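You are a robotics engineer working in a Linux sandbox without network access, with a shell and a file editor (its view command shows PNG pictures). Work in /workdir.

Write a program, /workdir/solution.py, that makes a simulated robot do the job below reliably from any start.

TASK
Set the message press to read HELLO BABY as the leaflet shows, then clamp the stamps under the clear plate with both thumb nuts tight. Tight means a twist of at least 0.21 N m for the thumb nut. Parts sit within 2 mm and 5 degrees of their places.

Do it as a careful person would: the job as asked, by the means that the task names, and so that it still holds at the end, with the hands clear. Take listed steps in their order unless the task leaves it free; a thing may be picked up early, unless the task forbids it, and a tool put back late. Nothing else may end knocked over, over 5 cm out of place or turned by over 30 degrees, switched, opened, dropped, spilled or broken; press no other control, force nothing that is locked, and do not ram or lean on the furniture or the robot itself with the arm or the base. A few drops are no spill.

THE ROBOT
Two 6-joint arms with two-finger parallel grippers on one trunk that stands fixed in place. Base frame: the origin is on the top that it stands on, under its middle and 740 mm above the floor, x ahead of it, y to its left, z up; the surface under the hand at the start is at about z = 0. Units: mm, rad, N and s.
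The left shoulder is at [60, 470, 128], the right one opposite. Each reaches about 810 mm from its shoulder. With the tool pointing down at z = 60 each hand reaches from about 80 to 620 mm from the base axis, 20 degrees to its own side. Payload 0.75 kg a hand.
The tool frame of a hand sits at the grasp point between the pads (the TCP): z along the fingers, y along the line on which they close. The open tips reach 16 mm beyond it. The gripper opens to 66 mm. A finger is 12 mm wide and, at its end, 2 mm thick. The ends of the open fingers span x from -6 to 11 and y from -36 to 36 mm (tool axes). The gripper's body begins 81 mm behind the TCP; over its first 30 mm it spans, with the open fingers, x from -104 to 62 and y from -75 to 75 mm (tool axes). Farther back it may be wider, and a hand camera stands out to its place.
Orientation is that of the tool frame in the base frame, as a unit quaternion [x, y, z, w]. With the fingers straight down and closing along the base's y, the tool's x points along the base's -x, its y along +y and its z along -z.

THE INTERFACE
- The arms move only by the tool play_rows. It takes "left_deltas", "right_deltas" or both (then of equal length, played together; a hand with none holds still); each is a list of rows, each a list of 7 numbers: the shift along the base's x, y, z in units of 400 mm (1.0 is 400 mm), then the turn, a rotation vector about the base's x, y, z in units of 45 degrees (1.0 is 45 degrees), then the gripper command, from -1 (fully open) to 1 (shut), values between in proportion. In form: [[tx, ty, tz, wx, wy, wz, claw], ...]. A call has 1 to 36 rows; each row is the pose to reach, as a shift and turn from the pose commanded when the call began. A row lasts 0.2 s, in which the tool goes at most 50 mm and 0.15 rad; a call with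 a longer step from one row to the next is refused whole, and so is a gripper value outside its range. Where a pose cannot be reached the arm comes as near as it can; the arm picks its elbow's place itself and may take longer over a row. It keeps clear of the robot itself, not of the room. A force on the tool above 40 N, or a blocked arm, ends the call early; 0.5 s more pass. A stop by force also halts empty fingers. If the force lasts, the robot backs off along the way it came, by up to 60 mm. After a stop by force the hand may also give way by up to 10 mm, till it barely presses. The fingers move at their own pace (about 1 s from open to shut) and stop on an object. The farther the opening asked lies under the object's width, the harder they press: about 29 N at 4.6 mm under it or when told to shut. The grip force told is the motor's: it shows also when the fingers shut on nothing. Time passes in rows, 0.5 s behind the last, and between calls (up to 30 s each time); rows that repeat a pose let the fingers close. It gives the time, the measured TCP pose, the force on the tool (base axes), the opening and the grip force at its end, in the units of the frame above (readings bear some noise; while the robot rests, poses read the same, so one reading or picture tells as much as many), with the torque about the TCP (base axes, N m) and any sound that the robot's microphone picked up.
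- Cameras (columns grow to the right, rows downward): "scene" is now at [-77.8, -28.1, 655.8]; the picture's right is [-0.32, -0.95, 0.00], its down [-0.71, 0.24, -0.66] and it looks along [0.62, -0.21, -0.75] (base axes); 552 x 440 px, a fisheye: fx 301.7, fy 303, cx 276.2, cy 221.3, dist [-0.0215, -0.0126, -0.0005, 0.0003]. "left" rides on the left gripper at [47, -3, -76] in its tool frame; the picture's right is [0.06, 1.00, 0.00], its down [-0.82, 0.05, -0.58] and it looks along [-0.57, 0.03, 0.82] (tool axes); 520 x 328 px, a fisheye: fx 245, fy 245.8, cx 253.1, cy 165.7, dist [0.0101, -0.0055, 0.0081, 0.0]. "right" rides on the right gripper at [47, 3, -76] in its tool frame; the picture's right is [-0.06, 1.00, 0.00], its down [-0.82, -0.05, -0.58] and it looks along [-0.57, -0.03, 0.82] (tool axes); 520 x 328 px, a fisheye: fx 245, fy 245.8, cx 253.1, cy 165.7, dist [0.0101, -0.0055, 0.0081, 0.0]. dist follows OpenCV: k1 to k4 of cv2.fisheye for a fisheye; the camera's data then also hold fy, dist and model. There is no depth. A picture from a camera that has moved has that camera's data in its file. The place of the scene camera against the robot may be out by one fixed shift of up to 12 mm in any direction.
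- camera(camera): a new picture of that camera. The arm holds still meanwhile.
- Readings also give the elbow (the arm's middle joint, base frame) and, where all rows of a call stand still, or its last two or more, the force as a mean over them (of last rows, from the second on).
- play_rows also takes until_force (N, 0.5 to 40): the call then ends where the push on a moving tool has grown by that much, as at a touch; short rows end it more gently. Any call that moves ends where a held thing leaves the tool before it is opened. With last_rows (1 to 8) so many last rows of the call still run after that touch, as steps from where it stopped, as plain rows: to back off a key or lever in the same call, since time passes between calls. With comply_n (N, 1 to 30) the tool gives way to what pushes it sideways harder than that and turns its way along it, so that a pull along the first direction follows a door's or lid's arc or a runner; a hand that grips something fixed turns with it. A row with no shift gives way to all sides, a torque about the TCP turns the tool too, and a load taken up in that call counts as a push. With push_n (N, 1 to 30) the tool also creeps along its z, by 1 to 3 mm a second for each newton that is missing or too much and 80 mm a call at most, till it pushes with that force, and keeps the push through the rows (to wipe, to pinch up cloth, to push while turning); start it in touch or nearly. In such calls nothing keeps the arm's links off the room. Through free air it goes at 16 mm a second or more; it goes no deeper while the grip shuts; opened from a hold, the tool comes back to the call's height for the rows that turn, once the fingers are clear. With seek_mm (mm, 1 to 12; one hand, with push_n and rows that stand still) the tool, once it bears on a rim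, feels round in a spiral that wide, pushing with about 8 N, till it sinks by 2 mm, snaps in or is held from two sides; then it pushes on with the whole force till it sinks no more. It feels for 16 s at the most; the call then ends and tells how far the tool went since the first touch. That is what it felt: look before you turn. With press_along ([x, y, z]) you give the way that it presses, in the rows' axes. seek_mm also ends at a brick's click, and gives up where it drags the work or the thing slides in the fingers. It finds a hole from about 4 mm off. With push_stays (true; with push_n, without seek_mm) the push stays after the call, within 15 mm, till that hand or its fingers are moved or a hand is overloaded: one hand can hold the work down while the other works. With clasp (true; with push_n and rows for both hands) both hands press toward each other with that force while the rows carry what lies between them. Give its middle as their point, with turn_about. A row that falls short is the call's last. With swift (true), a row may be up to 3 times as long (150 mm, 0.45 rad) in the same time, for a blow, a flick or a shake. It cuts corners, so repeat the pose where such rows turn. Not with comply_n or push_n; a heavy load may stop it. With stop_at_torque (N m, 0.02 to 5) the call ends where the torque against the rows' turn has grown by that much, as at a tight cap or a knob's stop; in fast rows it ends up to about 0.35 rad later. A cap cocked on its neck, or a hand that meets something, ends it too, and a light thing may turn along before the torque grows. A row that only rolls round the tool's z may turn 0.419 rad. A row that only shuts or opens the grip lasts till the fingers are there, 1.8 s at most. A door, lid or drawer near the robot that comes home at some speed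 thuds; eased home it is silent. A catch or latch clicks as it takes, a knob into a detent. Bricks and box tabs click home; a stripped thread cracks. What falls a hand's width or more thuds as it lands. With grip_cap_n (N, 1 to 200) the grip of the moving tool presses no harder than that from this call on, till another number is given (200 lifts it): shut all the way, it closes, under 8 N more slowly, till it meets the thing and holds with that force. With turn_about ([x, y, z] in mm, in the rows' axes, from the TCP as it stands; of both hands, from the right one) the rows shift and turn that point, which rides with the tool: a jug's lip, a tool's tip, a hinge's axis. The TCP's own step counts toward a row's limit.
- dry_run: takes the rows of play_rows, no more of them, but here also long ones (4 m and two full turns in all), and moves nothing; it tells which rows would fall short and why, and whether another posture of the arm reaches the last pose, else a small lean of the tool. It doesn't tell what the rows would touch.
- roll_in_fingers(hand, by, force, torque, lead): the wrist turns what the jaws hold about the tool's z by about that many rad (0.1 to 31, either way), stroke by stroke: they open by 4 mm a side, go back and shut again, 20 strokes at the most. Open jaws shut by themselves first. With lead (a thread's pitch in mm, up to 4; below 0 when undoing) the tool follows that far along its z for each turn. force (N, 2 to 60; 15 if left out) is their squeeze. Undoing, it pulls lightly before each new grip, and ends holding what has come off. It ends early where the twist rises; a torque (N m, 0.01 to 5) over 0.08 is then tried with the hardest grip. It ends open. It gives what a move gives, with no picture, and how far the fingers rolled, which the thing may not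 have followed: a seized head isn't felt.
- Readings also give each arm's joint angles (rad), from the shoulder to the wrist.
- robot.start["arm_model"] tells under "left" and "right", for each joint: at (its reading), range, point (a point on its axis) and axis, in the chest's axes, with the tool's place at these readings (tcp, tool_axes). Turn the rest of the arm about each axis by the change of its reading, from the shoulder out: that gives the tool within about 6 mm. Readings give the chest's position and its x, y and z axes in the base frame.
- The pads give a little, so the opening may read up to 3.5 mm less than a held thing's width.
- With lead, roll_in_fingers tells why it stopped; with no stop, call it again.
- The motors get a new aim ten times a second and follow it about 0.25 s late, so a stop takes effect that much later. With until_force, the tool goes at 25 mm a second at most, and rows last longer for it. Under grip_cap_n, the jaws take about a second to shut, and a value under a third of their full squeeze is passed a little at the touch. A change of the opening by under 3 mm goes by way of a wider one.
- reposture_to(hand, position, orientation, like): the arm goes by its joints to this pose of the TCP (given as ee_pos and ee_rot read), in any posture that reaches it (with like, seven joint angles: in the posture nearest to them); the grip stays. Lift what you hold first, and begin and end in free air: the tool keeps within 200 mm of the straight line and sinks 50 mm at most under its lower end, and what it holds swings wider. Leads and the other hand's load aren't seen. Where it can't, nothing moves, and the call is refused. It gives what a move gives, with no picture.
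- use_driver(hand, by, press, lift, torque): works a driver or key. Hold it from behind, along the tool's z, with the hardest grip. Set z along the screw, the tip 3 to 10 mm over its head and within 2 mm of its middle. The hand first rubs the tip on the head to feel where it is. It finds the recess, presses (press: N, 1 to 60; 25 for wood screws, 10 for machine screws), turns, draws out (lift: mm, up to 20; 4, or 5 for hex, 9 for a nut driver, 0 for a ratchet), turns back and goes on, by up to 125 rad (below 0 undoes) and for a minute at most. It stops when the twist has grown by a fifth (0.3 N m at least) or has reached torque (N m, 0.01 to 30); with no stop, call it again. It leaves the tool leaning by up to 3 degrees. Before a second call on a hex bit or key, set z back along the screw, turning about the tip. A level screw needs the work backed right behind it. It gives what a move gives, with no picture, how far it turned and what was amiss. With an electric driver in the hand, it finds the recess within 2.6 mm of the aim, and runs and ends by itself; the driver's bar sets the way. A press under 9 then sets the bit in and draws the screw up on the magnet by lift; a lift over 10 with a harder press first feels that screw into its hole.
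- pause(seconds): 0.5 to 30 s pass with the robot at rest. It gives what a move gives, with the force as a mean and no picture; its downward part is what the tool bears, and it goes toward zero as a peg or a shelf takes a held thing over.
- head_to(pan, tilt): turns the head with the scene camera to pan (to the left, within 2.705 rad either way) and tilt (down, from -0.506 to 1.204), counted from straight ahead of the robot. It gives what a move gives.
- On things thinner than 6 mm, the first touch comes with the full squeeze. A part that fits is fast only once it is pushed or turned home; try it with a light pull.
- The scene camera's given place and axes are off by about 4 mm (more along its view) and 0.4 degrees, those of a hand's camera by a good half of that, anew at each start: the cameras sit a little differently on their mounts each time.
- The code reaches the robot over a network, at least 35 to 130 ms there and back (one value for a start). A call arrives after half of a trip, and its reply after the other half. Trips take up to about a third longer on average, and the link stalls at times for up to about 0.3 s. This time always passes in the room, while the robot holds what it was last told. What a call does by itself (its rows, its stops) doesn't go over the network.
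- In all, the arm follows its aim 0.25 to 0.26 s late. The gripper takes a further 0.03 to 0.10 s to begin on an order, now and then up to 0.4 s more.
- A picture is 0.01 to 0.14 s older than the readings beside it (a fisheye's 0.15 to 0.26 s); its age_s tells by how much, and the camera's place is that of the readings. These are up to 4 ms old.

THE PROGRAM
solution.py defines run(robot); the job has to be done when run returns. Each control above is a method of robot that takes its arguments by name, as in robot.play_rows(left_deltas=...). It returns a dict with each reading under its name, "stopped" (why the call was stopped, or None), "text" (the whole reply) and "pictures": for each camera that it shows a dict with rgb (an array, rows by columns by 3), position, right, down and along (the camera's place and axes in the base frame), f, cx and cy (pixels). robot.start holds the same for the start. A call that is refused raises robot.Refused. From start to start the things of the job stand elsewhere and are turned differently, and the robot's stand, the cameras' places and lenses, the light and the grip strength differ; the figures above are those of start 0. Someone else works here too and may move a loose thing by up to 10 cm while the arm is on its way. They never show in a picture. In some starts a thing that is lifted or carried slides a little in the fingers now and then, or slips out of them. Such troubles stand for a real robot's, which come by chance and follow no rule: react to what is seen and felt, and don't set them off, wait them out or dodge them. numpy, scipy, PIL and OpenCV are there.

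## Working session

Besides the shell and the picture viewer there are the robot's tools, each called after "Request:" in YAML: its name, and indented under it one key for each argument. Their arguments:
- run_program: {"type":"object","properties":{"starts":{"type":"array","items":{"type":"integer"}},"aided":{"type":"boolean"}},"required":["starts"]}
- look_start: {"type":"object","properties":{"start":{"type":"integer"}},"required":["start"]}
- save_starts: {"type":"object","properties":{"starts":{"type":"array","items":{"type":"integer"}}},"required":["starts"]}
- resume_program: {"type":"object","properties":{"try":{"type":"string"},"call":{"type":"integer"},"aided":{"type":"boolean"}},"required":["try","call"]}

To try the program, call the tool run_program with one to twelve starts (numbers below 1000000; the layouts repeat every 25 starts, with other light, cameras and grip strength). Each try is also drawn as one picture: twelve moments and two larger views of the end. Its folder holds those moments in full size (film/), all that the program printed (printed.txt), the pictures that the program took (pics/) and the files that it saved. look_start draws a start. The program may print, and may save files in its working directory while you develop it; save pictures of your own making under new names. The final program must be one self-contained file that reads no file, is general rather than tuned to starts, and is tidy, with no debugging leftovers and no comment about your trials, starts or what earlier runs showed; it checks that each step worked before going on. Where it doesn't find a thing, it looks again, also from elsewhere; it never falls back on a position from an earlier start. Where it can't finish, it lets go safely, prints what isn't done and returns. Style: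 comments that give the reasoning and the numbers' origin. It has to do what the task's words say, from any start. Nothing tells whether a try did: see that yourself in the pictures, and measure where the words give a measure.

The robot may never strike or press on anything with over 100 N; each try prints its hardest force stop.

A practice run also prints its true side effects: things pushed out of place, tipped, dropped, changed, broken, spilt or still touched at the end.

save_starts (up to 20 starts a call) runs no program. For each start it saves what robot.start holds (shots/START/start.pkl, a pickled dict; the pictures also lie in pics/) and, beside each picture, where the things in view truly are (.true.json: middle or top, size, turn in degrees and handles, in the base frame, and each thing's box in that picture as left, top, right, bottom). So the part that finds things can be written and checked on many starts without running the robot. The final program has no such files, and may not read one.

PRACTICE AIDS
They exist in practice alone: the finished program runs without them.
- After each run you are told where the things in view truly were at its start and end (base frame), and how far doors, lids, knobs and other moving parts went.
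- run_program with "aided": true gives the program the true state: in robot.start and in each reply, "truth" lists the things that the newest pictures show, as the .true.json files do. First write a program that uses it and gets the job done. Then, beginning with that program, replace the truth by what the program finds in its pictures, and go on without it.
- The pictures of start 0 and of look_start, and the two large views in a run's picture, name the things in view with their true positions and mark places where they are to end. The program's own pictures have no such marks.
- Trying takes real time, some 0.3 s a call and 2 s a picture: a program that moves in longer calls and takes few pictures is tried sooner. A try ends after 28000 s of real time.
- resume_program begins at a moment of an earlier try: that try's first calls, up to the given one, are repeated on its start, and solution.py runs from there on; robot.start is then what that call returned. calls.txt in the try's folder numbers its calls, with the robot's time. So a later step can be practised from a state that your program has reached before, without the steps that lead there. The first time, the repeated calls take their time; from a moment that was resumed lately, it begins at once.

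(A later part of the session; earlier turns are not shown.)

```bash
cd /workdir && ls && wc -l src/*.py && cat build.sh mk.sh && cat src/a_geom.py src/b_view.py
```

```text
__pycache__
an1.py
an10.py
an11.py
an12.py
an13.py
an14.py
an14_.py
an15.py
an16.py
an17.py
an18.py
an19.py
an2.py
an20.py
an21.py
an22.py
an3.py
an4.py
an5.py
an6.py
an7.py
an8.py
an9.py
ba.pkl
ba.py
ba2.pkl
ba2.py
ba3.py
build.sh
core.py
dev.py
devrun.py
dims.py
em.py
exp.py
exp2.py
fing.py
kin0.py
let.pkl
let.py
lst.py
mk.sh
mont.py
pics
plot.py
runs
shots
solution.py
src
start0
sv.py
sv2.py
sweep.py
top.py
v
vis0.py
vw.py
x_main.py
x_old10.py
x_old8.py
x_old9.py
zoom.py
  129 src/a_geom.py
  185 src/b_view.py
  157 src/c_models.py
   58 src/d_kin.py
  182 src/e_arm.py
  130 src/f_survey.py
  113 src/g_routes.py
   96 src/h_calibrate.py
  158 src/i_find.py
   80 src/j_job.py
 1288 total
#!/bin/bash
cat $(ls src/*.py | sort) > core.py
#!/bin/bash
# dev build: solution.py = dev header + src + a main
cd /workdir; ./build.sh
( echo "import sys; sys.path.insert(0,'/workdir'); import devrun"; cat core.py ${1:-x_main.py} ) > solution.py
python -c "import ast;ast.parse(open('solution.py').read())"
import functools
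import itertools
import math

import cv2
import numpy as np
from scipy import ndimage

DEG = math.pi / 180
UP = np.array([0.0, 0.0, 1.0])


class Trouble(Exception):
    """A step did not work; the message tells what was seen or felt."""


# ------------------------------------------------------------------ poses (4 x 4, mm and rad)

def rot(vector):
    return cv2.Rodrigues(np.asarray(vector, float))[0]


def rotvec(matrix):
    return cv2.Rodrigues(np.ascontiguousarray(matrix[:3, :3]))[0].ravel()


def pose(place=(0, 0, 0), axes=np.eye(3)):
    result = np.eye(4)
    result[:3, :3], result[:3, 3] = axes, place
    return result


def flat(x, y, z=0.0, yaw=0.0):
    return pose((x, y, z), rot((0, 0, yaw)))


def inverse(p):
    return pose(-p[:3, :3].T @ p[:3, 3], p[:3, :3].T)


def apply(p, points):
    return np.asarray(points, float) @ p[:3, :3].T + p[:3, 3]


def from_twist(twist):
    return pose(twist[:3], rot(twist[3:]))


def to_twist(p):
    return np.r_[p[:3, 3], rotvec(p)]


def hand_down(yaw=0.0):
    """The tool's axes with the fingers straight down."""
    return pose(axes=rot((0, 0, yaw)) @ rot((0, math.pi, 0)))


def raised(p, height):
    return pose((0, 0, height)) @ p


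def yaw_of(p):
    return math.atan2(p[1, 0], p[0, 0])


def tilt_of(p):
    return math.acos(np.clip(p[2, 2], -1, 1))


def apart(a, b):
    """Distance on the table between two poses."""
    return float(np.hypot(*(a[:2, 3] - b[:2, 3])))


def wrap(angle):
    return (angle + math.pi) % (2 * math.pi) - math.pi


def unit(vectors):
    return vectors / (np.linalg.norm(vectors, axis=-1, keepdims=True) + 1e-12)


def spread(mm, rad):
    """Information matrix of a pose that is known to these standard deviations."""
    return np.diag(1 / np.r_[np.broadcast_to(mm, 3), np.broadcast_to(rad, 3)] ** 2)


def box(p, low, high):
    """A box in the frame p, as the pose of its middle and its half sizes."""
    low, high = np.asarray(low, float), np.asarray(high, float)
    return p @ pose((low + high) / 2), (high - low) / 2


def moved(p, boxes):
    return [(p @ middle, half) for middle, half in boxes]


def corners(boxes):
    signs = np.array(list(itertools.product((1, -1), repeat=3)))
    return np.vstack([apply(middle, signs * half) for middle, half in boxes])


def column(p, radius, low, high):
    """An upright cylinder, as the four boxes of an octagon."""
    return [box(p @ flat(0, 0, 0, k * 45 * DEG), (-radius, -0.41 * radius, low), (radius, 0.41 * radius, high))
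            for k in range(4)]


def clearance(points, boxes):
    """Least distance of the points from the boxes; below zero inside one."""
    if not boxes:
        return np.inf
    middles, halves = map(np.array, zip(*boxes))
    beyond = np.abs((points - middles[:, None, :3, 3]) @ middles[:, :3, :3]) - halves[:, None]
    return float((np.linalg.norm(np.maximum(beyond, 0), axis=2) + np.minimum(beyond.max(axis=2), 0)).min())


def hidden(points, boxes):
    """Which points (camera frame) lie behind one of the boxes."""
    result = np.zeros(len(points), bool)
    for middle, half in boxes:
        eye = -middle[:3, 3] @ middle[:3, :3]
        rays = points @ middle[:3, :3] + 1e-9
        # The box is shrunk a little so that it does not hide its own outline.
        a, b = (0.15 - half - eye) / rays, (half - 0.15 - eye) / rays
        enter, leave = np.minimum(a, b).max(axis=1), np.maximum(a, b).min(axis=1)
        result |= (enter < leave) & (enter < 1) & (leave > 0)
    return result


# ------------------------------------------------------------------ pictures and outline fitting

STEP, INK, TEAL, PINK, DARK = range(5)      # what a picture shows across a line of a model


def lines(path, kind, pitch, margin=1.5, closed=False):
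    """Samples (place, direction, kind) along a polyline; blur rounds corners, so they are left out."""
    path = np.asarray(path, float)
    samples = []
    for a, b in zip(path, np.roll(path, -1, axis=0) if closed else path[1:]):
        length = np.linalg.norm(b - a)
        inner = max(length - 2 * margin, 0.0)
        count = int(inner / pitch) + 1
        for s in (np.arange(count) + 0.5) / count * inner + (length - inner) / 2:
            samples.append(np.r_[a + (b - a) * s / length, (b - a) / length, kind])
    return np.array(samples)


def rectangle(half_x, half_y, z, kind, pitch, margin=1.5, at=(0, 0)):
    path = [(at[0] + sx * half_x, at[1] + sy * half_y, z) for sx, sy in ((1, 1), (-1, 1), (-1, -1), (1, -1))]
    return lines(path, kind, pitch, margin, closed=True)


def circle(radius, z, kind, count, at=(0, 0)):
    a = np.arange(count) * 2 * math.pi / count
    c, s, zero = np.cos(a), np.sin(a), np.zeros(count)
    return np.c_[at[0] + radius * c, at[1] + radius * s, zero + z, -s, c, zero, zero + kind]


def placed(p, samples):
    return np.c_[apply(p, samples[:, :3]), samples[:, 3:6] @ p[:3, :3].T, samples[:, 6]]


class View:
    """A picture with its lens, the camera's pose, and a mask of what the fingers cover."""

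    def __init__(self, picture):
        self.focal = np.array([picture["f"], picture.get("fy", picture["f"])])
        self.centre = np.array([picture["cx"], picture["cy"]])
        self.bend = np.asarray(picture.get("dist", np.zeros(4)), float)
        axes = np.array([picture["right"], picture["down"], picture["along"]], float).T
        u, _, vt = np.linalg.svd(axes)
        self.pose = pose(picture["position"], u @ vt)
        self.rgb = np.asarray(picture["rgb"], np.float32)
        red, green, blue = np.moveaxis(self.rgb, 2, 0)
        self.grey = self.rgb.mean(axis=2)
        self.layers = np.dstack([self.grey, red - green, blue - green])
        self.size = np.array(self.grey.shape[::-1])
        # The fisheye leaves the corners of the picture black.
        black = ndimage.binary_opening(self.rgb.max(axis=2) < 14, iterations=2)
        self.covered = ndimage.binary_dilation(black, iterations=4)

    def _bent(self, angle):
        return angle * (1 + sum(k * angle ** (2 * i + 2) for i, k in enumerate(self.bend)))

    def project(self, points):
        """Pixels of points in the camera's frame."""
        radius = np.hypot(points[..., 0], points[..., 1]) + 1e-9
        angle = np.minimum(np.arctan2(radius, points[..., 2]), 1.5)
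        return points[..., :2] * (self._bent(angle) / radius)[..., None] * self.focal + self.centre

    def pixels(self, points):
        """Pixels of points in the base frame."""
        return self.project(apply(inverse(self.pose), points))

    def rays(self, pixels):
        plane = (np.asarray(pixels, float) - self.centre) / self.focal
        bent = np.linalg.norm(plane, axis=-1) + 1e-9
        angle = bent
        for _ in range(5):
            angle = angle * bent / self._bent(angle)
        return np.concatenate([plane * (np.sin(angle) / bent)[..., None], np.cos(angle)[..., None]], axis=-1)

    def on_level(self, pixels, height):
        """Where the pixels' rays meet a level plane."""
        rays = self.rays(pixels) @ self.pose[:3, :3].T
        return self.pose[:3, 3] + rays * ((height - self.pose[2, 3]) / np.minimum(rays[..., 2], -1e-3))[..., None]

    def sample(self, image, pixels):
        grid = pixels.astype(np.float32).reshape(-1, pixels.shape[-2], 2)
        values = cv2.remap(image, grid, None, cv2.INTER_LINEAR, borderMode=cv2.BORDER_REPLICATE)
        return values.reshape(pixels.shape[:-1] + image.shape[2:])

    def shows(self, pixels):
        inside = np.all((pixels > 2) & (pixels < self.size - 3), axis=-1)
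        columns, rows = np.moveaxis(np.clip(np.round(pixels), 0, self.size - 1).astype(int), -1, 0)
        return inside & ~self.covered[rows, columns]

    def answers(self, samples, reach):
        """How strongly the picture shows each sample's (camera frame) line, at offsets across it."""
        points, directions, kind = samples[:, :3], samples[:, 3:6], samples[:, 6]
        at = self.project(points)
        along = unit(self.project(points + 0.3 * directions) - at)
        normal = np.c_[along[:, 1], -along[:, 0]]       # to the left, where a signed outline has its inside
        offsets = np.arange(-reach - 4, reach + 4.1, 0.5)
        track = at[:, None] + normal[:, None] * offsets[None, :, None]
        profile = sum(self.sample(self.layers, track + side * along[:, None]) for side in (-1, 0, 1)) / 3
        slope = ndimage.gaussian_filter1d(profile, 1.3 + reach / 10, axis=1, order=1) * 2
        answer = np.sqrt(slope[..., 0] ** 2 + 2 * (slope[..., 1:] ** 2).sum(axis=2))
        answer[kind == TEAL] = -2 * slope[kind == TEAL, :, 1]
        answer[kind == PINK] = slope[kind == PINK, :, 1]
        answer[kind == DARK] = -slope[kind == DARK, :, 0]
        if np.any(kind == INK):
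            # An ink stroke is 1.7 mm wide: the filter is matched to its width in this picture.
            width = 1.7 * self.focal[0] / np.linalg.norm(points[kind == INK], axis=1).mean()
            sigma = max(0.9, 0.35 * width)
            bend = ndimage.gaussian_filter1d(profile[kind == INK, :, 0], 2 * sigma, axis=1, order=2)
            answer[kind == INK] = 4 * sigma * bend
        return at, normal, offsets[7:-7], answer[:, 7:-7]

    def slopes(self, p, local, normal):
        """How far each point moves along its normal, in pixels, per mm and rad of the model's pose."""
        points = apply(p, local)
        at = self.project(points)
        slope = np.stack([np.einsum("ij,ij->i", self.project(points + 0.05 * axis) - at, normal) / 0.05
                          for axis in p[:3, :3].T], axis=1)
        return np.c_[slope, np.cross(local, slope)]

    def fit(self, samples, guess, prior, reaches=(6, 2, 2), own=(), others=(), start=None):
        """Moves a model (its pose in the camera's frame) till its lines lie on the picture's.

        prior is the information on the guess; own (model frame) and others (camera frame) are boxes
        that may hide lines. Each reach is how many pixels are searched across the lines in one round.
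        """
        p, result = guess if start is None else start, Fit(guess, np.zeros((6, 6)), 0.0, 0)
        for reach in reaches:
            points = apply(p, samples[:, :3])
            seen = samples[self.shows(self.project(points)) & ~hidden(points, moved(p, own) + list(others))]
            if len(seen) < 6:
                break
            at, normal, offsets, answer = self.answers(placed(p, seen), reach)
            jacobian, off = self.slopes(p, seen[:, :3], normal), to_twist(inverse(guess) @ p)
            if reach > 3:
                p = p @ from_twist(best_step(answer, offsets, jacobian, prior, off))
                continue
            shift, weight = nearest_peaks(answer, offsets)
            step = np.zeros(6)
            for _ in range(5):
                # Cauchy weights; neighbouring samples err alike, so each counts as good to 0.7 pixel.
                miss = shift - jacobian @ step
                trust = weight / (1 + (miss / (0.25 * reach)) ** 2) / 0.7 ** 2
                information = jacobian.T @ (jacobian * trust[:, None])
                step += np.linalg.solve(information + prior, jacobian.T @ (trust * miss) - prior @ (off + step))
            p = p @ from_twist(step)
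            result = Fit(p, information, float(np.mean(weight * np.exp(-0.5 * (miss / 0.8) ** 2))), len(seen))
        return result


def best_step(answer, offsets, jacobian, prior, off):
    """Random search for the step that most lines favour together, so that no single one traps the fit."""
    merit = np.clip(answer, -3, 30)
    merit = np.pad(merit / (np.abs(merit) + 8), ((0, 0), (1, 1)))
    # Steps are drawn from the prior, narrowed so that the lines stay within the offsets searched.
    width = np.linalg.inv(prior + jacobian.T @ jacobian / len(jacobian) * (2.5 / offsets[-1]) ** 2)
    middle, random, best = np.zeros(6), np.random.default_rng(0), (-np.inf, None)
    for _ in range(5):
        steps = middle + random.standard_normal((800, 6)) @ np.linalg.cholesky(width).T
        steps[0] = middle if best[1] is None else best[1]
        places = np.clip(np.round((steps @ jacobian.T - offsets[0]) * 2).astype(int) + 1, 0, merit.shape[1] - 1)
        scores = merit[np.arange(len(merit)), places].sum(axis=1)
        scores -= 0.5 * np.einsum("ij,jk,ik->i", steps + off, prior, steps + off)
        top = steps[np.argsort(-scores)[:20]]
        best, middle = (scores.max(), top[0]), top[:5].mean(axis=0)
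        width = 0.2 * width + 0.8 * np.cov(top.T)
    return best[1]


def nearest_peaks(answer, offsets):
    """The offset of the likeliest line for each sample, and a weight (zero: none found)."""
    peaks = (answer[:, 1:-1] >= answer[:, :-2]) & (answer[:, 1:-1] > answer[:, 2:])
    merit = peaks * np.sqrt(np.clip(answer[:, 1:-1], 0, 25)) * np.exp(-0.5 * (offsets[1:-1] / (0.6 * offsets[-1])) ** 2)
    best, rows = merit.argmax(axis=1) + 1, np.arange(len(answer))
    before, top, after = answer[rows, best - 1], answer[rows, best], answer[rows, best + 1]
    shift = offsets[best] + np.clip(0.25 * (before - after) / (before - 2 * top + after - 1e-9), -0.5, 0.5)
    # The grain gives slopes of about 1 grey level a pixel; from 6 on an edge counts in full.
    return shift, np.clip((top - 1.2) / 5, 0, 1) * (merit.max(axis=1) > 0)


class Fit:
    """A fitted pose, its information matrix, the share of lines that agree, and how many were in view."""

    def __init__(self, p, information, quality, count):
        self.pose, self.information, self.quality, self.count = p, information, quality, count
```

```bash
cd /workdir && cat src/c_models.py src/d_kin.py
```

```text
# ------------------------------------------------------------------ the things, in mm
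# All sizes were measured in close pictures from the hand cameras.

# A fingertip ends 16.6 mm beyond the TCP and its middle lies 3.3 mm toward the camera.
TIPS = np.array([3.3, 0.0, 16.6])


def finger_lines(opening):
    """The three straight outlines of each finger that the hand's camera sees (tool frame)."""
    outlines = (((7.3, 0.05, 16.6), (1.7, 0.05, 16.6), 1.2), ((-5.7, 1.2, 4.8), (-17.8, 4.6, -28.8), 3),
                ((15.4, 17.3, -18.6), (10.2, 6.9, 6.6), 2.3))
    samples = []
    for side in (1, -1):
        for a, b, pitch in outlines:
            ends = (np.array([a, b]) + (0, opening / 2, 0)) * (1, side, 1)
            samples.append(lines(ends[::side], DARK, pitch, margin=0))
    return np.vstack(samples)


def finger_slice(opening, side, back):
    """Corners of a finger's cross-section so far behind its tip."""
    half, inner, outer = 4.9 + 0.36 * back, opening / 2 + 0.1 * back, opening / 2 + 2.8 + 0.41 * back
    narrow = 4.9 + 0.21 * back
    return np.array([(TIPS[0] + x, side * y, TIPS[2] - back)
                     for x, y in ((-half, inner), (half, inner), (narrow, outer), (-narrow, outer))])


@functools.cache
def hand_points(opening):
    """Points all over the fingers, the gripper's cross-shaped body, its camera and the wrist (tool frame)."""
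    slices = [finger_slice(opening, side, back) for side in (1, -1) for back in (0, 4, 8, 13, 20, 30, 45, 65)]
    fingers = np.vstack(slices + [(s + np.roll(s, 1, axis=0)) / 2 for s in slices])
    body = [(x, y, z) for xs, ys, zs in (((-30, 0, 30), range(-75, 76, 15), (-81, -111)),
                                         (np.linspace(-104, 62, 11), (-25, 0, 25), (-81, -111)),
                                         ((35, 62), (-22, 0, 22), (-68,)),
                                         ((-35, 0, 35), (-35, 0, 35), (-145, -180, -215)))
            for x in xs for y in ys for z in zs]
    return np.vstack([fingers, body])


# A stamp's frame lies under its foot; x is the letter's up and y its left.
HEAD = box(np.eye(4), (-12.85, -10.75, 5), (12.85, 10.75, 22))
FOOT = box(np.eye(4), (-9, -6.5, 0), (9, 6.5, 5))
FACE = 22.0

# Each letter's strokes, as (right, up) from the middle of the face.
LETTERS = {
    "A": [[(-6.2, -8.3), (0, 8.3), (6.2, -8.3)], [(-4.2, -3.1), (4.2, -3.1)]],
    "B": [[(-5.2, 0), (2.3, 0), (4.7, 2.2), (4.7, 6.1), (2.3, 8.3), (-5.2, 8.3), (-5.2, -8.3), (2.6, -8.3),
           (5.7, -6), (5.7, -2.3), (2.3, 0)]],
    "E": [[(5.2, 8.3), (-5.2, 8.3), (-5.2, -8.3), (5.2, -8.3)], [(-5.2, 0), (3.1, 0)]],
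    "F": [[(5.2, 8.3), (-5.2, 8.3), (-5.2, -8.3)], [(-5.2, 0), (3.1, 0)]],
    "H": [[(-5.2, 8.3), (-5.2, -8.3)], [(5.2, 8.3), (5.2, -8.3)], [(-5.2, 0), (5.2, 0)]],
    "L": [[(-5.2, 8.3), (-5.2, -8.3), (5.2, -8.3)]],
    "O": [[(-2.6, 8.3), (2.6, 8.3), (5.7, 5), (5.7, -5), (2.6, -8.3), (-2.6, -8.3), (-5.7, -5), (-5.7, 5),
           (-2.6, 8.3)]],
    "R": [[(-5.2, -8.3), (-5.2, 8.3), (2.6, 8.3), (5.2, 6.1), (5.2, 2.4), (2.6, 0.2), (-5.2, 0.2)],
          [(-0.3, 0.2), (5.3, -8.3)]],
    "V": [[(-6.2, 8.3), (0, -8.3), (6.2, 8.3)]],
    "Y": [[(-5.7, 8.3), (0, 0), (5.7, 8.3)], [(0, 0), (0, -8.3)]],
}


def strokes(letter):
    """A letter's strokes in the stamp's frame; they print 3 % smaller than drawn above."""
    return [np.array([(0.967 * up, -0.972 * right, FACE) for right, up in stroke]) for stroke in LETTERS.get(letter, ())]


def edges(block, pitch):
    middle, (x, y, z) = block
    uprights = [lines([(a * x, b * y, -z), (a * x, b * y, z)], STEP, pitch, 2) for a in (1, -1) for b in (1, -1)]
    return placed(middle, np.vstack([rectangle(x, y, side * z, STEP, pitch, 2) for side in (1, -1)] + uprights))


@functools.cache
def stamp_lines(letter, foot=False):
    """The head's edges and the letter's strokes; the foot shows only on a stamp that has tipped over."""
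    parts = [edges(HEAD, 2.5)] + [lines(stroke, INK, 1.5, 1.3) for stroke in strokes(letter)]
    return np.vstack(parts + [edges(FOOT, 2)[edges(FOOT, 2)[:, 2] < 4.9]] * foot)


# The press's frame lies on the table under its middle, with x away from the robot.
DECK, SEAT = 22.0, 11.0         # heights of the deck, and of a seated stamp's lowest point
POCKETS = [(21.95, (2 - i) * 25.57) for i in range(5)] + [(-21.95, (1.5 - i) * 25.57) for i in range(4)]


def press_lines(eye, letters=""):
    """The deck, its brackets, the letters set so far and the other pockets, as seen from eye (press frame)."""
    samples = [rectangle(43.95, 100, DECK, STEP, 5, 4)]
    for at, letter in zip(POCKETS, letters):
        face = stamp_lines(letter)[stamp_lines(letter)[:, 2] > FACE - 0.1]
        samples.append(placed(flat(*at, SEAT), face[::2]))
    for at in POCKETS[len(letters):]:
        ledge = rectangle(10.9, 9.3, DECK - 7.9, DARK, 4.5, 2, at)
        rays = eye - ledge[:, :3]
        hiding = (rays[:, 0] * ledge[:, 4] - rays[:, 1] * ledge[:, 3]) / rays[:, 2] * 7.9
        samples += [rectangle(13.2, 11.4, DECK, DARK, 4.5, 3, at), ledge[hiding < 1.4]]
    bracket = np.array([(44.5, 76), (54.95, 76), (54.95, 112), (24, 112), (24, 100.5)])
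    for signs in itertools.product((1, -1), repeat=2):
        samples.append(lines(np.c_[bracket * signs, np.full(5, DECK - 1.9)], STEP, 5, 2))
    return np.vstack(samples)


def facing(samples, eye):
    """Which samples of a level outline lie on its side toward the eye."""
    rays = eye - samples[:, :3]
    return rays[:, 0] * samples[:, 4] > rays[:, 1] * samples[:, 3]


# The plate's frame lies under its middle, with y along it as on the press.
STUDS = [(0, 84), (0, -84)]
KNOB = box(np.eye(4), (-12, -12, 21.5), (12, 12, 35))
SHEET = box(np.eye(4), (-39, -99, 0), (39, 99, 4))


def plate_lines(eye):
    upper, lower = circle(13.7, 33.5, TEAL, 28), circle(13.7, 21.7, TEAL, 28)
    holes = [circle(3.6, 1.7, STEP, 10, at) for at in STUDS]
    return np.vstack([rectangle(39.2, 99, 1, STEP, 6, 8), upper[~facing(upper, eye)], lower[facing(lower, eye)], *holes])


# A nut is a disc with eight lobes, one of them along x, on a narrower hub.
NUT = box(np.eye(4), (-12, -12, 0), (12, 12, 15))


def nut_lines(eye):
    def ring(z, kind):
        angles = (np.arange(8)[:, None] * 45 + (-15, -7, 0, 7, 15)).ravel() * DEG + np.array([[0], [0.01]])
        radii = 13.25 + 1.1 * np.abs(np.cos(4 * angles))
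        at, ahead = np.stack([radii * np.cos(angles), radii * np.sin(angles), np.full(angles.shape, z)], axis=-1)
        return np.c_[at, unit(ahead - at), np.full(len(at), kind)]

    near = facing(ring(15, PINK), eye)
    return np.vstack([ring(15, PINK)[~near], ring(15, STEP)[near], ring(5, PINK)[near], circle(3.14, 15, DARK, 12)])


def press_boxes(p):
    """The base plate, the deck in its brackets, and the two studs on their posts."""
    posts = [box(p @ flat(*at), (-r, -r, 0), (r, r, top)) for at in STUDS for r, top in ((9, 33), (3, 49))]
    return [box(p, (-64, -122, 0), (64, 122, 8)), box(p, (-55, -112, 0), (55, 112, 20)),
            box(p, (-44, -100, 0), (44, 100, DECK))] + posts


def leaflet_box(p, depth, margin=0):
    """The leaflet is 420 mm wide and leans back by 193 mm over 265 mm; p lies on its lower edge."""
    return box(p @ pose(axes=rot((0, math.atan2(193, 265), 0))), (0, -210 - margin, 0), (depth, 210 + margin, 328))


# The robot's own parts: the mast leans back from its collar and flange; an arm's base has a housing behind it.
FLANGE = column(flat(0, 0), 40, 0, 60) + column(flat(0, 0), 52, 0, 30)
MAST = FLANGE + column(pose((0, 0, 70), rot((0, -0.3, 0))), 29, -20, 450)


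def base_boxes(shoulder):
    p = flat(*shoulder[:2])
    return column(p, 78, 0, 175) + column(p, 105, 0, 20) + [box(p, (-200, -55, 0), (0, 55, 75))]

# ------------------------------------------------------------------ an arm's geometry

JOINTS = [0, 1, 3, 4, 5, 6]     # the readings list seven joints, of which the third is fixed


class Linkage:
    """Waist, shoulder, elbow and a roll-pitch-roll wrist, with the sizes of the robot's arm model."""

    def __init__(self, model, chest):
        points = np.array(model["point"])[JOINTS] + chest
        self.limits = np.array(model["range"])[JOINTS]
        self.hand = float(np.sign(model["axis"][0][2]))
        self.shoulder = points[1]
        reach = points[2] - points[1]
        self.upper = np.linalg.norm(reach)
        self.crank = math.atan2((reach @ rot((0, 0, self.hand * model["at"][0])))[0], reach[2]) - model["at"][1]
        self.fore = np.linalg.norm(points[4] - points[2])
        self.tool = np.linalg.norm(np.array(model["tcp"]) + chest - points[4])

    def frames(self, q):
        """The frames behind the waist, shoulder, elbow, forearm roll and wrist, and the tool's."""
        s = self.hand
        steps = (pose(self.shoulder, rot((0, 0, s * q[0]))), pose(axes=rot((0, q[1], 0))),
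                 pose(self.upper * np.array([math.sin(self.crank), 0, math.cos(self.crank)]), rot((0, q[2], 0))),
                 flat(0, 0, self.fore, s * q[3]), pose(axes=rot((0, q[4], 0))), flat(0, 0, self.tool, s * q[5]))
        return list(itertools.accumulate(steps, np.matmul))

    def forward(self, q):
        return self.frames(q)[-1]

    def jacobian(self, q):
        frames = self.frames(q)
        axes = np.array([f[:3, 1] if i in (1, 2, 4) else self.hand * f[:3, 2] for i, f in enumerate(frames)])
        return np.c_[np.cross(axes, frames[-1][:3, 3] - np.array([f[:3, 3] for f in frames])), axes].T

    def backward(self, p):
        """Joint angles with the elbow up, or None beyond the arm's length."""
        x, y, z = p[:3, 3] - self.tool * p[:3, 2] - self.shoulder
        waist, out = math.atan2(y, x), math.hypot(x, y)
        length = math.hypot(out, z)
        cosine = (length ** 2 - self.upper ** 2 - self.fore ** 2) / (2 * self.upper * self.fore)
        if abs(cosine) >= 1:
            return None
        bend = math.acos(cosine)
        lift = math.atan2(out, z) - math.atan2(self.fore * math.sin(bend), self.upper + self.fore * cosine)
        wrist = (rot((0, 0, waist)) @ rot((0, lift + bend, 0))).T @ p[:3, :3]
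        return np.array([self.hand * waist, lift - self.crank, bend + self.crank,
                         self.hand * math.atan2(wrist[1, 2], wrist[0, 2]), math.acos(np.clip(wrist[2, 2], -1, 1)),
                         self.hand * math.atan2(wrist[2, 1], -wrist[2, 0])])

    def loads(self, q):
        """Measures of the weight's lever on the upper arm, the forearm and the hand."""
        frames = self.frames(q)
        lever = np.cross(frames[-1][:3, 2], UP)
        return np.array([math.sin(q[1] + self.crank), math.sin(q[1] + q[2]),
                         -self.hand * lever @ frames[3][:3, 2], -lever @ frames[4][:3, 1]])
```

```bash
cd /workdir && cat src/e_arm.py src/g_routes.py
```

```text
# ------------------------------------------------------------------ moving a soft arm

FULL_OPENING = 66.0
ROW_MM, ROW_RAD = 42.0, 0.125       # a full step; the robot takes 50 mm and 0.15 rad a row
READING_ERROR = 1.3e-3              # the joints are read in steps of 1.5 mrad


class Arm:
    """One arm with its camera. Poses are where the tool truly is, as far as the camera has shown."""

    def __init__(self, robot, name):
        self.robot, self.name = robot, name
        self.link = Linkage(robot.start["arm_model"][name], np.array(robot.start["chest position"]))
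        self.reply = robot.start
        self.q = self.reading()
        # A joint moves only once its aim leads it by this much (rad); the first guess is refined on the way.
        self.friction = np.array([4.2, 10.0, 8.5, 3.0, 3.0, 4.0]) * 1e-3
        self.way = np.zeros(6)
        self.doubt = np.array([np.full(6, 0.005 ** 2), np.zeros(6), (0.2 * self.friction) ** 2])
        self.aim = self.aim_for(self.q, self.way)
        self.asked, self.touching = FULL_OPENING, False
        self.errors = np.zeros(10)
        self.base = np.eye(4)           # the robot's base frame on the scene camera's map
        self.mount = inverse(self.link.forward(self.q)) @ View(robot.start["pictures"][name]).pose

    def reading(self):
        return np.array(self.reply[self.name + "_joint angles"])[JOINTS]

    @property
    def opening(self):
        return self.reply[self.name + "_grip_width"]

    @property
    def pose(self):
        return self.pose_at(self.q)

    @property
    def held_up(self):
        """How far the hand stays above where it was sent, in mm."""
        return self.pose_at(self.reading())[2, 3] - self.pose[2, 3]

    @property
    def shoulder(self):
        return apply(self.base, self.link.shoulder)

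    def bend(self, q):
        """True minus read joint angles: six offsets, and four gives that grow with the load."""
        (upper, fore, twist, hand), errors = self.link.loads(q), self.errors
        return errors[:6] + (0, errors[6] * upper + errors[7] * fore, errors[8] * (fore - 1), errors[9] * twist,
                             errors[9] * hand, 0)

    def pose_at(self, q):
        return self.base @ self.link.forward(q + self.bend(q))

    def takes(self, q, margin):
        """Whether q keeps a margin from the joints' limits, and from a straight elbow or wrist."""
        inside = np.all((q > self.link.limits[:, 0] + margin) & (q < self.link.limits[:, 1] - margin))
        return inside and q[2] - self.link.crank > 0.16 + 2 * margin and q[4] > 0.1 + 2 * margin and abs(q[3]) < 1.7

    def joints_for(self, p, margin=0.06):
        """The readings that put the tool at p, or None."""
        q = self.link.backward(inverse(self.base) @ p)
        if q is None:
            return None
        q = q - self.bend(q)
        return q if self.takes(q, margin) else None

    def aim_for(self, q, way):
        """The command that holds the joints at q: against their sag, and against the friction of their last way."""
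        upper, fore, twist, hand = self.link.loads(q)
        sag = np.array([0, 15 * upper + 7.5 * fore, 11 * fore, 8 * twist, 10 * hand, 0]) * 1e-3
        return self.link.forward(q - sag + self.friction * way)

    def straight(self, start, p):
        """Joint path along a straight line of the tool, or None."""
        first = self.pose_at(start)
        shift, turn = p[:3, 3] - first[:3, 3], rotvec(p[:3, :3] @ first[:3, :3].T)
        count = 1 + int(max(np.linalg.norm(shift) / 15, np.linalg.norm(turn) / 0.1))
        path = [start]
        for share in np.arange(1, count + 1) / count:
            q = self.joints_for(pose(first[:3, 3] + share * shift, rot(share * turn) @ first[:3, :3]), 0.02)
            if q is None or np.abs(q - path[-1]).max() > 0.6:
                return None
            path.append(q)
        return path[1:]

    def go(self, *poses, **options):
        """Moves in straight lines through the poses."""
        path = [self.q]
        for p in poses:
            part = self.straight(path[-1], p)
            if part is None:
                raise Trouble(f"the {self.name} arm does not reach {np.round(p[:3, 3])}")
            path += part
        self.follow(path, **options)

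    def follow(self, path, pace=1.0, **options):
        """Moves along a joint path, easing in and out so that the joints do not swing past its end."""
        frames = [self.link.forward(q) for q in path]
        steps = [to_twist(inverse(a) @ b) for a, b in zip(frames, frames[1:])]
        length = np.cumsum([0] + [1e-6 + max(np.linalg.norm(s[:3]) / ROW_MM, np.linalg.norm(s[3:]) / ROW_RAD)
                                  for s in steps])
        marks, step = [length[-1]], 0.06
        while marks[-1] > step:
            marks.append(marks[-1] - step)
            step = min(2.2 * step, pace, 0.3 + 0.5 * marks[-1])
        self.play([np.array([np.interp(mark, length, joint) for joint in np.transpose(path)]) for mark in marks[::-1]],
                  **options)

    def rows(self, aims):
        return {self.name + "_deltas": [[*map(float, (a[:3, 3] - self.aim[:3, 3]) / 400),
                                         *map(float, rotvec(a[:3, :3] @ self.aim[:3, :3].T) / (45 * DEG)),
                                         1 - 2 * self.asked / FULL_OPENING] for a in aims]}

    def may_follow(self, path):
        """Whether the robot, which keeps clear of itself by its own measure, would follow this joint path."""
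        aims = [self.aim_for(q, 0) for q in path[::-1][::1 + len(path) // 30][::-1]]
        return "fall short" not in self.robot.dry_run(**self.rows(aims))["text"]

    def play(self, path, opening=None, touching=False, rest=1, **options):
        """Plays one row for each joint vector. With touching, the hand may be held back by what it meets."""
        self.asked = self.asked if opening is None else opening
        before, way_before, q, aims = self.q, self.way, self.q, [self.aim]
        for after in path:
            self.way = np.where(np.abs(after - q) > 2e-4, np.sign(after - q), self.way)
            q, last = after, aims[-1]
            step = to_twist(inverse(last) @ self.aim_for(q, self.way))
            parts = 1 + int(max(np.linalg.norm(step[:3]) / 49, np.linalg.norm(step[3:]) / 0.147))
            aims += [last @ from_twist(step * (i + 1) / parts) for i in range(parts)]
        aims = aims[1:] + aims[-1:] * rest
        for first in range(0, len(aims), 36):
            self.reply = self.robot.play_rows(**self.rows(aims[first:first + 36]), **options)
            self.aim = aims[first:first + 36][-1]
            if self.reply["stopped"] or "out of reach" in self.reply["text"]:
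                self.lose_track()
                raise Trouble(f"the {self.name} arm was stopped: {self.reply['stopped'] or 'out of reach'}")
        self.touching = touching
        if touching:
            self.q = q
        else:
            self.settle(q, self.way - way_before, np.linalg.norm(q - before))

    def settle(self, planned, turned, travel):
        """A Kalman filter for each joint weighs plan against reading, and learns the friction from reversals."""
        place, both, friction = self.doubt
        place = place + 2 * turned * both + turned ** 2 * friction + 0.0004 ** 2 + (0.006 * min(travel, 1)) ** 2
        both = both + turned * friction
        surprise, total = self.reading() - planned, place + READING_ERROR ** 2
        self.q = planned + place / total * surprise
        self.friction = np.clip(self.friction - both / total * np.clip(surprise, -0.006, 0.006), 1e-3, 0.02)
        self.doubt = np.array([place - place ** 2 / total, both - place * both / total,
                               friction - both ** 2 / total + 0.0001 ** 2])
        self.aim = self.aim_for(self.q, self.way)

    def lose_track(self):
        """After a stop or one of the robot's own routines, the command lies near the readings."""
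        self.q, self.way = self.reading(), np.zeros(6)
        self.aim = self.aim_for(self.q, self.way)
        self.doubt[:2] = ((0.02 ** 2,), (0,))

    def grip(self, opening, **options):
        """Moves only the fingers; such a row lasts till they are there."""
        self.asked = opening
        row = [0.0] * 6 + [1 - 2 * opening / FULL_OPENING]
        self.reply = self.robot.play_rows(**{self.name + "_deltas": [row, row]}, **options)

    def look(self):
        """A picture of the hand's camera, placed by the joints and with the fingers masked."""
        view = View(self.robot.camera(camera=self.name)["pictures"][self.name])
        view.pose = self.pose_at(self.reading() if self.touching else self.q) @ self.mount
        self.mask_fingers(view, self.opening)
        return view

    def mask_fingers(self, view, opening):
        mask = np.zeros(view.grey.shape, np.uint8)
        for side in (1, -1):
            points = np.vstack([finger_slice(opening, side, back) for back in range(0, 60, 6)])
            outline = view.project(apply(inverse(self.mount), points))
            cv2.fillConvexPoly(mask, cv2.convexHull(outline.round().astype(np.int32)), 1)
        view.covered = view.covered | (cv2.dilate(mask, np.ones((7, 7), np.uint8)) > 0)


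# ------------------------------------------------------------------ ways through the room

TABLE = box(np.eye(4), (-2000, -2000, -100), (2000, 2000, 0))


class Space:
    """What one arm has to keep clear of: the given boxes, the table, the mast and its own base."""

    def __init__(self, arm, boxes, load=None):
        self.arm, self.load = arm, np.zeros((0, 3)) if load is None else load
        self.mast = moved(arm.base, MAST)
        self.boxes = boxes + [TABLE]
        self.body = self.mast + moved(arm.base, base_boxes(arm.link.shoulder))
        # Ways lead 14 mm above all low things: a load that slips has then not far to fall.
        tops = [middle[2, 3] + np.abs(middle[2, :3]) @ half for middle, half in boxes]
        self.ceiling = 14 + max([top for top in tops if top < 100], default=50)

    def points(self, p, opening):
        return apply(p, np.vstack([hand_points(round(opening)), self.load]))

    def gaps(self, q, opening):
        """Clearance from the room, and from the robot itself, which counts the forearm (35 mm thick) too."""
        frames = self.arm.link.frames(q)
        forearm = apply(self.arm.base, np.linspace(frames[2][:3, 3], frames[3][:3, 3], 12))
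        points = self.points(self.arm.pose_at(q), opening)
        return clearance(points, self.boxes), min(clearance(points, self.body), clearance(forearm, self.mast) - 35)

    def gap(self, q, opening):
        return min(self.gaps(q, opening))

    def aloft(self, q):
        """The way from q up over the low things; at the arm's full length it also draws in."""
        p = self.arm.pose_at(q)
        rise = self.ceiling - self.points(p, FULL_OPENING)[:, 2].min()
        if rise < 3:
            return []
        inward = unit((self.arm.shoulder - p[:3, 3]) * (1, 1, 0))
        for share in (0, 0.2, 0.5, 1):
            path = self.arm.straight(q, pose(rise * (UP + share * inward)) @ p)
            if path:
                return path
        return []

    def across(self, a, b):
        """Joint path along a straight line of the TCP, with the hand rolling evenly, or None."""
        first, last = self.arm.pose_at(a), self.arm.pose_at(b)
        count = 2 + int(max(np.linalg.norm(last[:3, 3] - first[:3, 3]) / 20, np.abs(b - a).max() / 0.12))
        path = []
        for share in np.arange(1, count) / count:
            q, between = a + share * (b - a), first + share * (last - first)
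            along = unit(between[:3, 2])
            side = unit(np.cross(along, (1, 0, 0)))
            found = self.arm.link.backward(inverse(self.arm.base) @ pose(
                between[:3, 3], np.array([np.cross(side, along), side, along]).T))
            if found is None:
                return None
            path.append(np.r_[(found - self.arm.bend(found))[:5], q[5]])
        return path + [b] if all(self.arm.takes(q, 0.02) for q in path) else None

    def swing(self, a, b):
        count = 2 + int(np.abs(b - a).max() / 0.06)
        return list(np.linspace(a, b, count)[1:])

    def drawn_in(self, q, radius, height):
        """The joints that hold the hand straight down, this far out in the direction that the arm has at q."""
        direction = self.arm.link.hand * q[0]
        place = self.arm.link.shoulder * (1, 1, 0) + (radius * math.cos(direction), radius * math.sin(direction), height)
        return np.r_[self.arm.link.backward(pose(place) @ hand_down(direction))[:5], q[5]]

    def route(self, goal, opening):
        """The shortest of a few ways to the joints goal that keeps 12 mm clear, or else the clearest."""
        start = self.arm.q
        up, down = self.aloft(start), self.aloft(goal)
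        a, b = ([start] + up)[-1], ([goal] + down)[-1]
        wanted = min(12, self.gap(a, opening) - 1, self.gap(b, opening) - 1)
        stops = [[]] + [[self.drawn_in(q, radius, height) for q in ends] for radius, height in
                        ((400, 150), (320, 150), (400, 280), (280, 250))
                        for ends in ([a], [b], [np.r_[a[:5], b[5]]], [np.r_[b[:5], a[5]]], [a, b])]
        best = (-np.inf, None)
        for between, join in itertools.product(stops, (self.across, self.swing)):
            parts = [join(*ends) for ends in itertools.pairwise([a, *between, b])]
            if None in parts:
                continue
            middle = list(itertools.chain(*parts))
            best = max(best, (min(self.gap(q, opening) for q in middle), middle), key=lambda way: way[0])
            if best[0] >= wanted:
                break
        if best[0] < min(wanted, 2):
            raise Trouble(f"no clear way for the {self.arm.name} arm")
        return [start] + up + best[1] + ([goal] + down)[-2::-1]

    def travel(self, p, opening=None, pace=1.0):
        goal = self.arm.joints_for(p, 0.02)
        if goal is None:
            raise Trouble(f"the {self.arm.name} arm does not reach {np.round(p[:3, 3])}")
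        width = self.arm.opening if opening is None else max(opening, self.arm.opening)
        self.arm.follow(self.route(goal, width), pace, opening=opening)

    def viewpoint(self, target, depth, yaws=range(0, 360, 45), leans=(0, 20, 35, -20)):
        """The handiest pose that has the target this far ahead of the open fingers, or None."""
        outward = unit((target - self.arm.shoulder) * (1, 1, 0))
        best = (np.inf, None)
        for yaw, lean in itertools.product(yaws, leans):
            p = pose(target, rot(np.cross(outward, UP) * lean * DEG)) @ hand_down(yaw * DEG) @ pose((10, 0, -depth))
            q = self.arm.joints_for(p, 0.1)
            if q is None:
                continue
            cost = leans.index(lean) * 2 + np.abs(q - self.arm.q).max()
            if cost < best[0] and self.gap(q, FULL_OPENING) > 20:
                best = (cost, p)
        return best[1]
```

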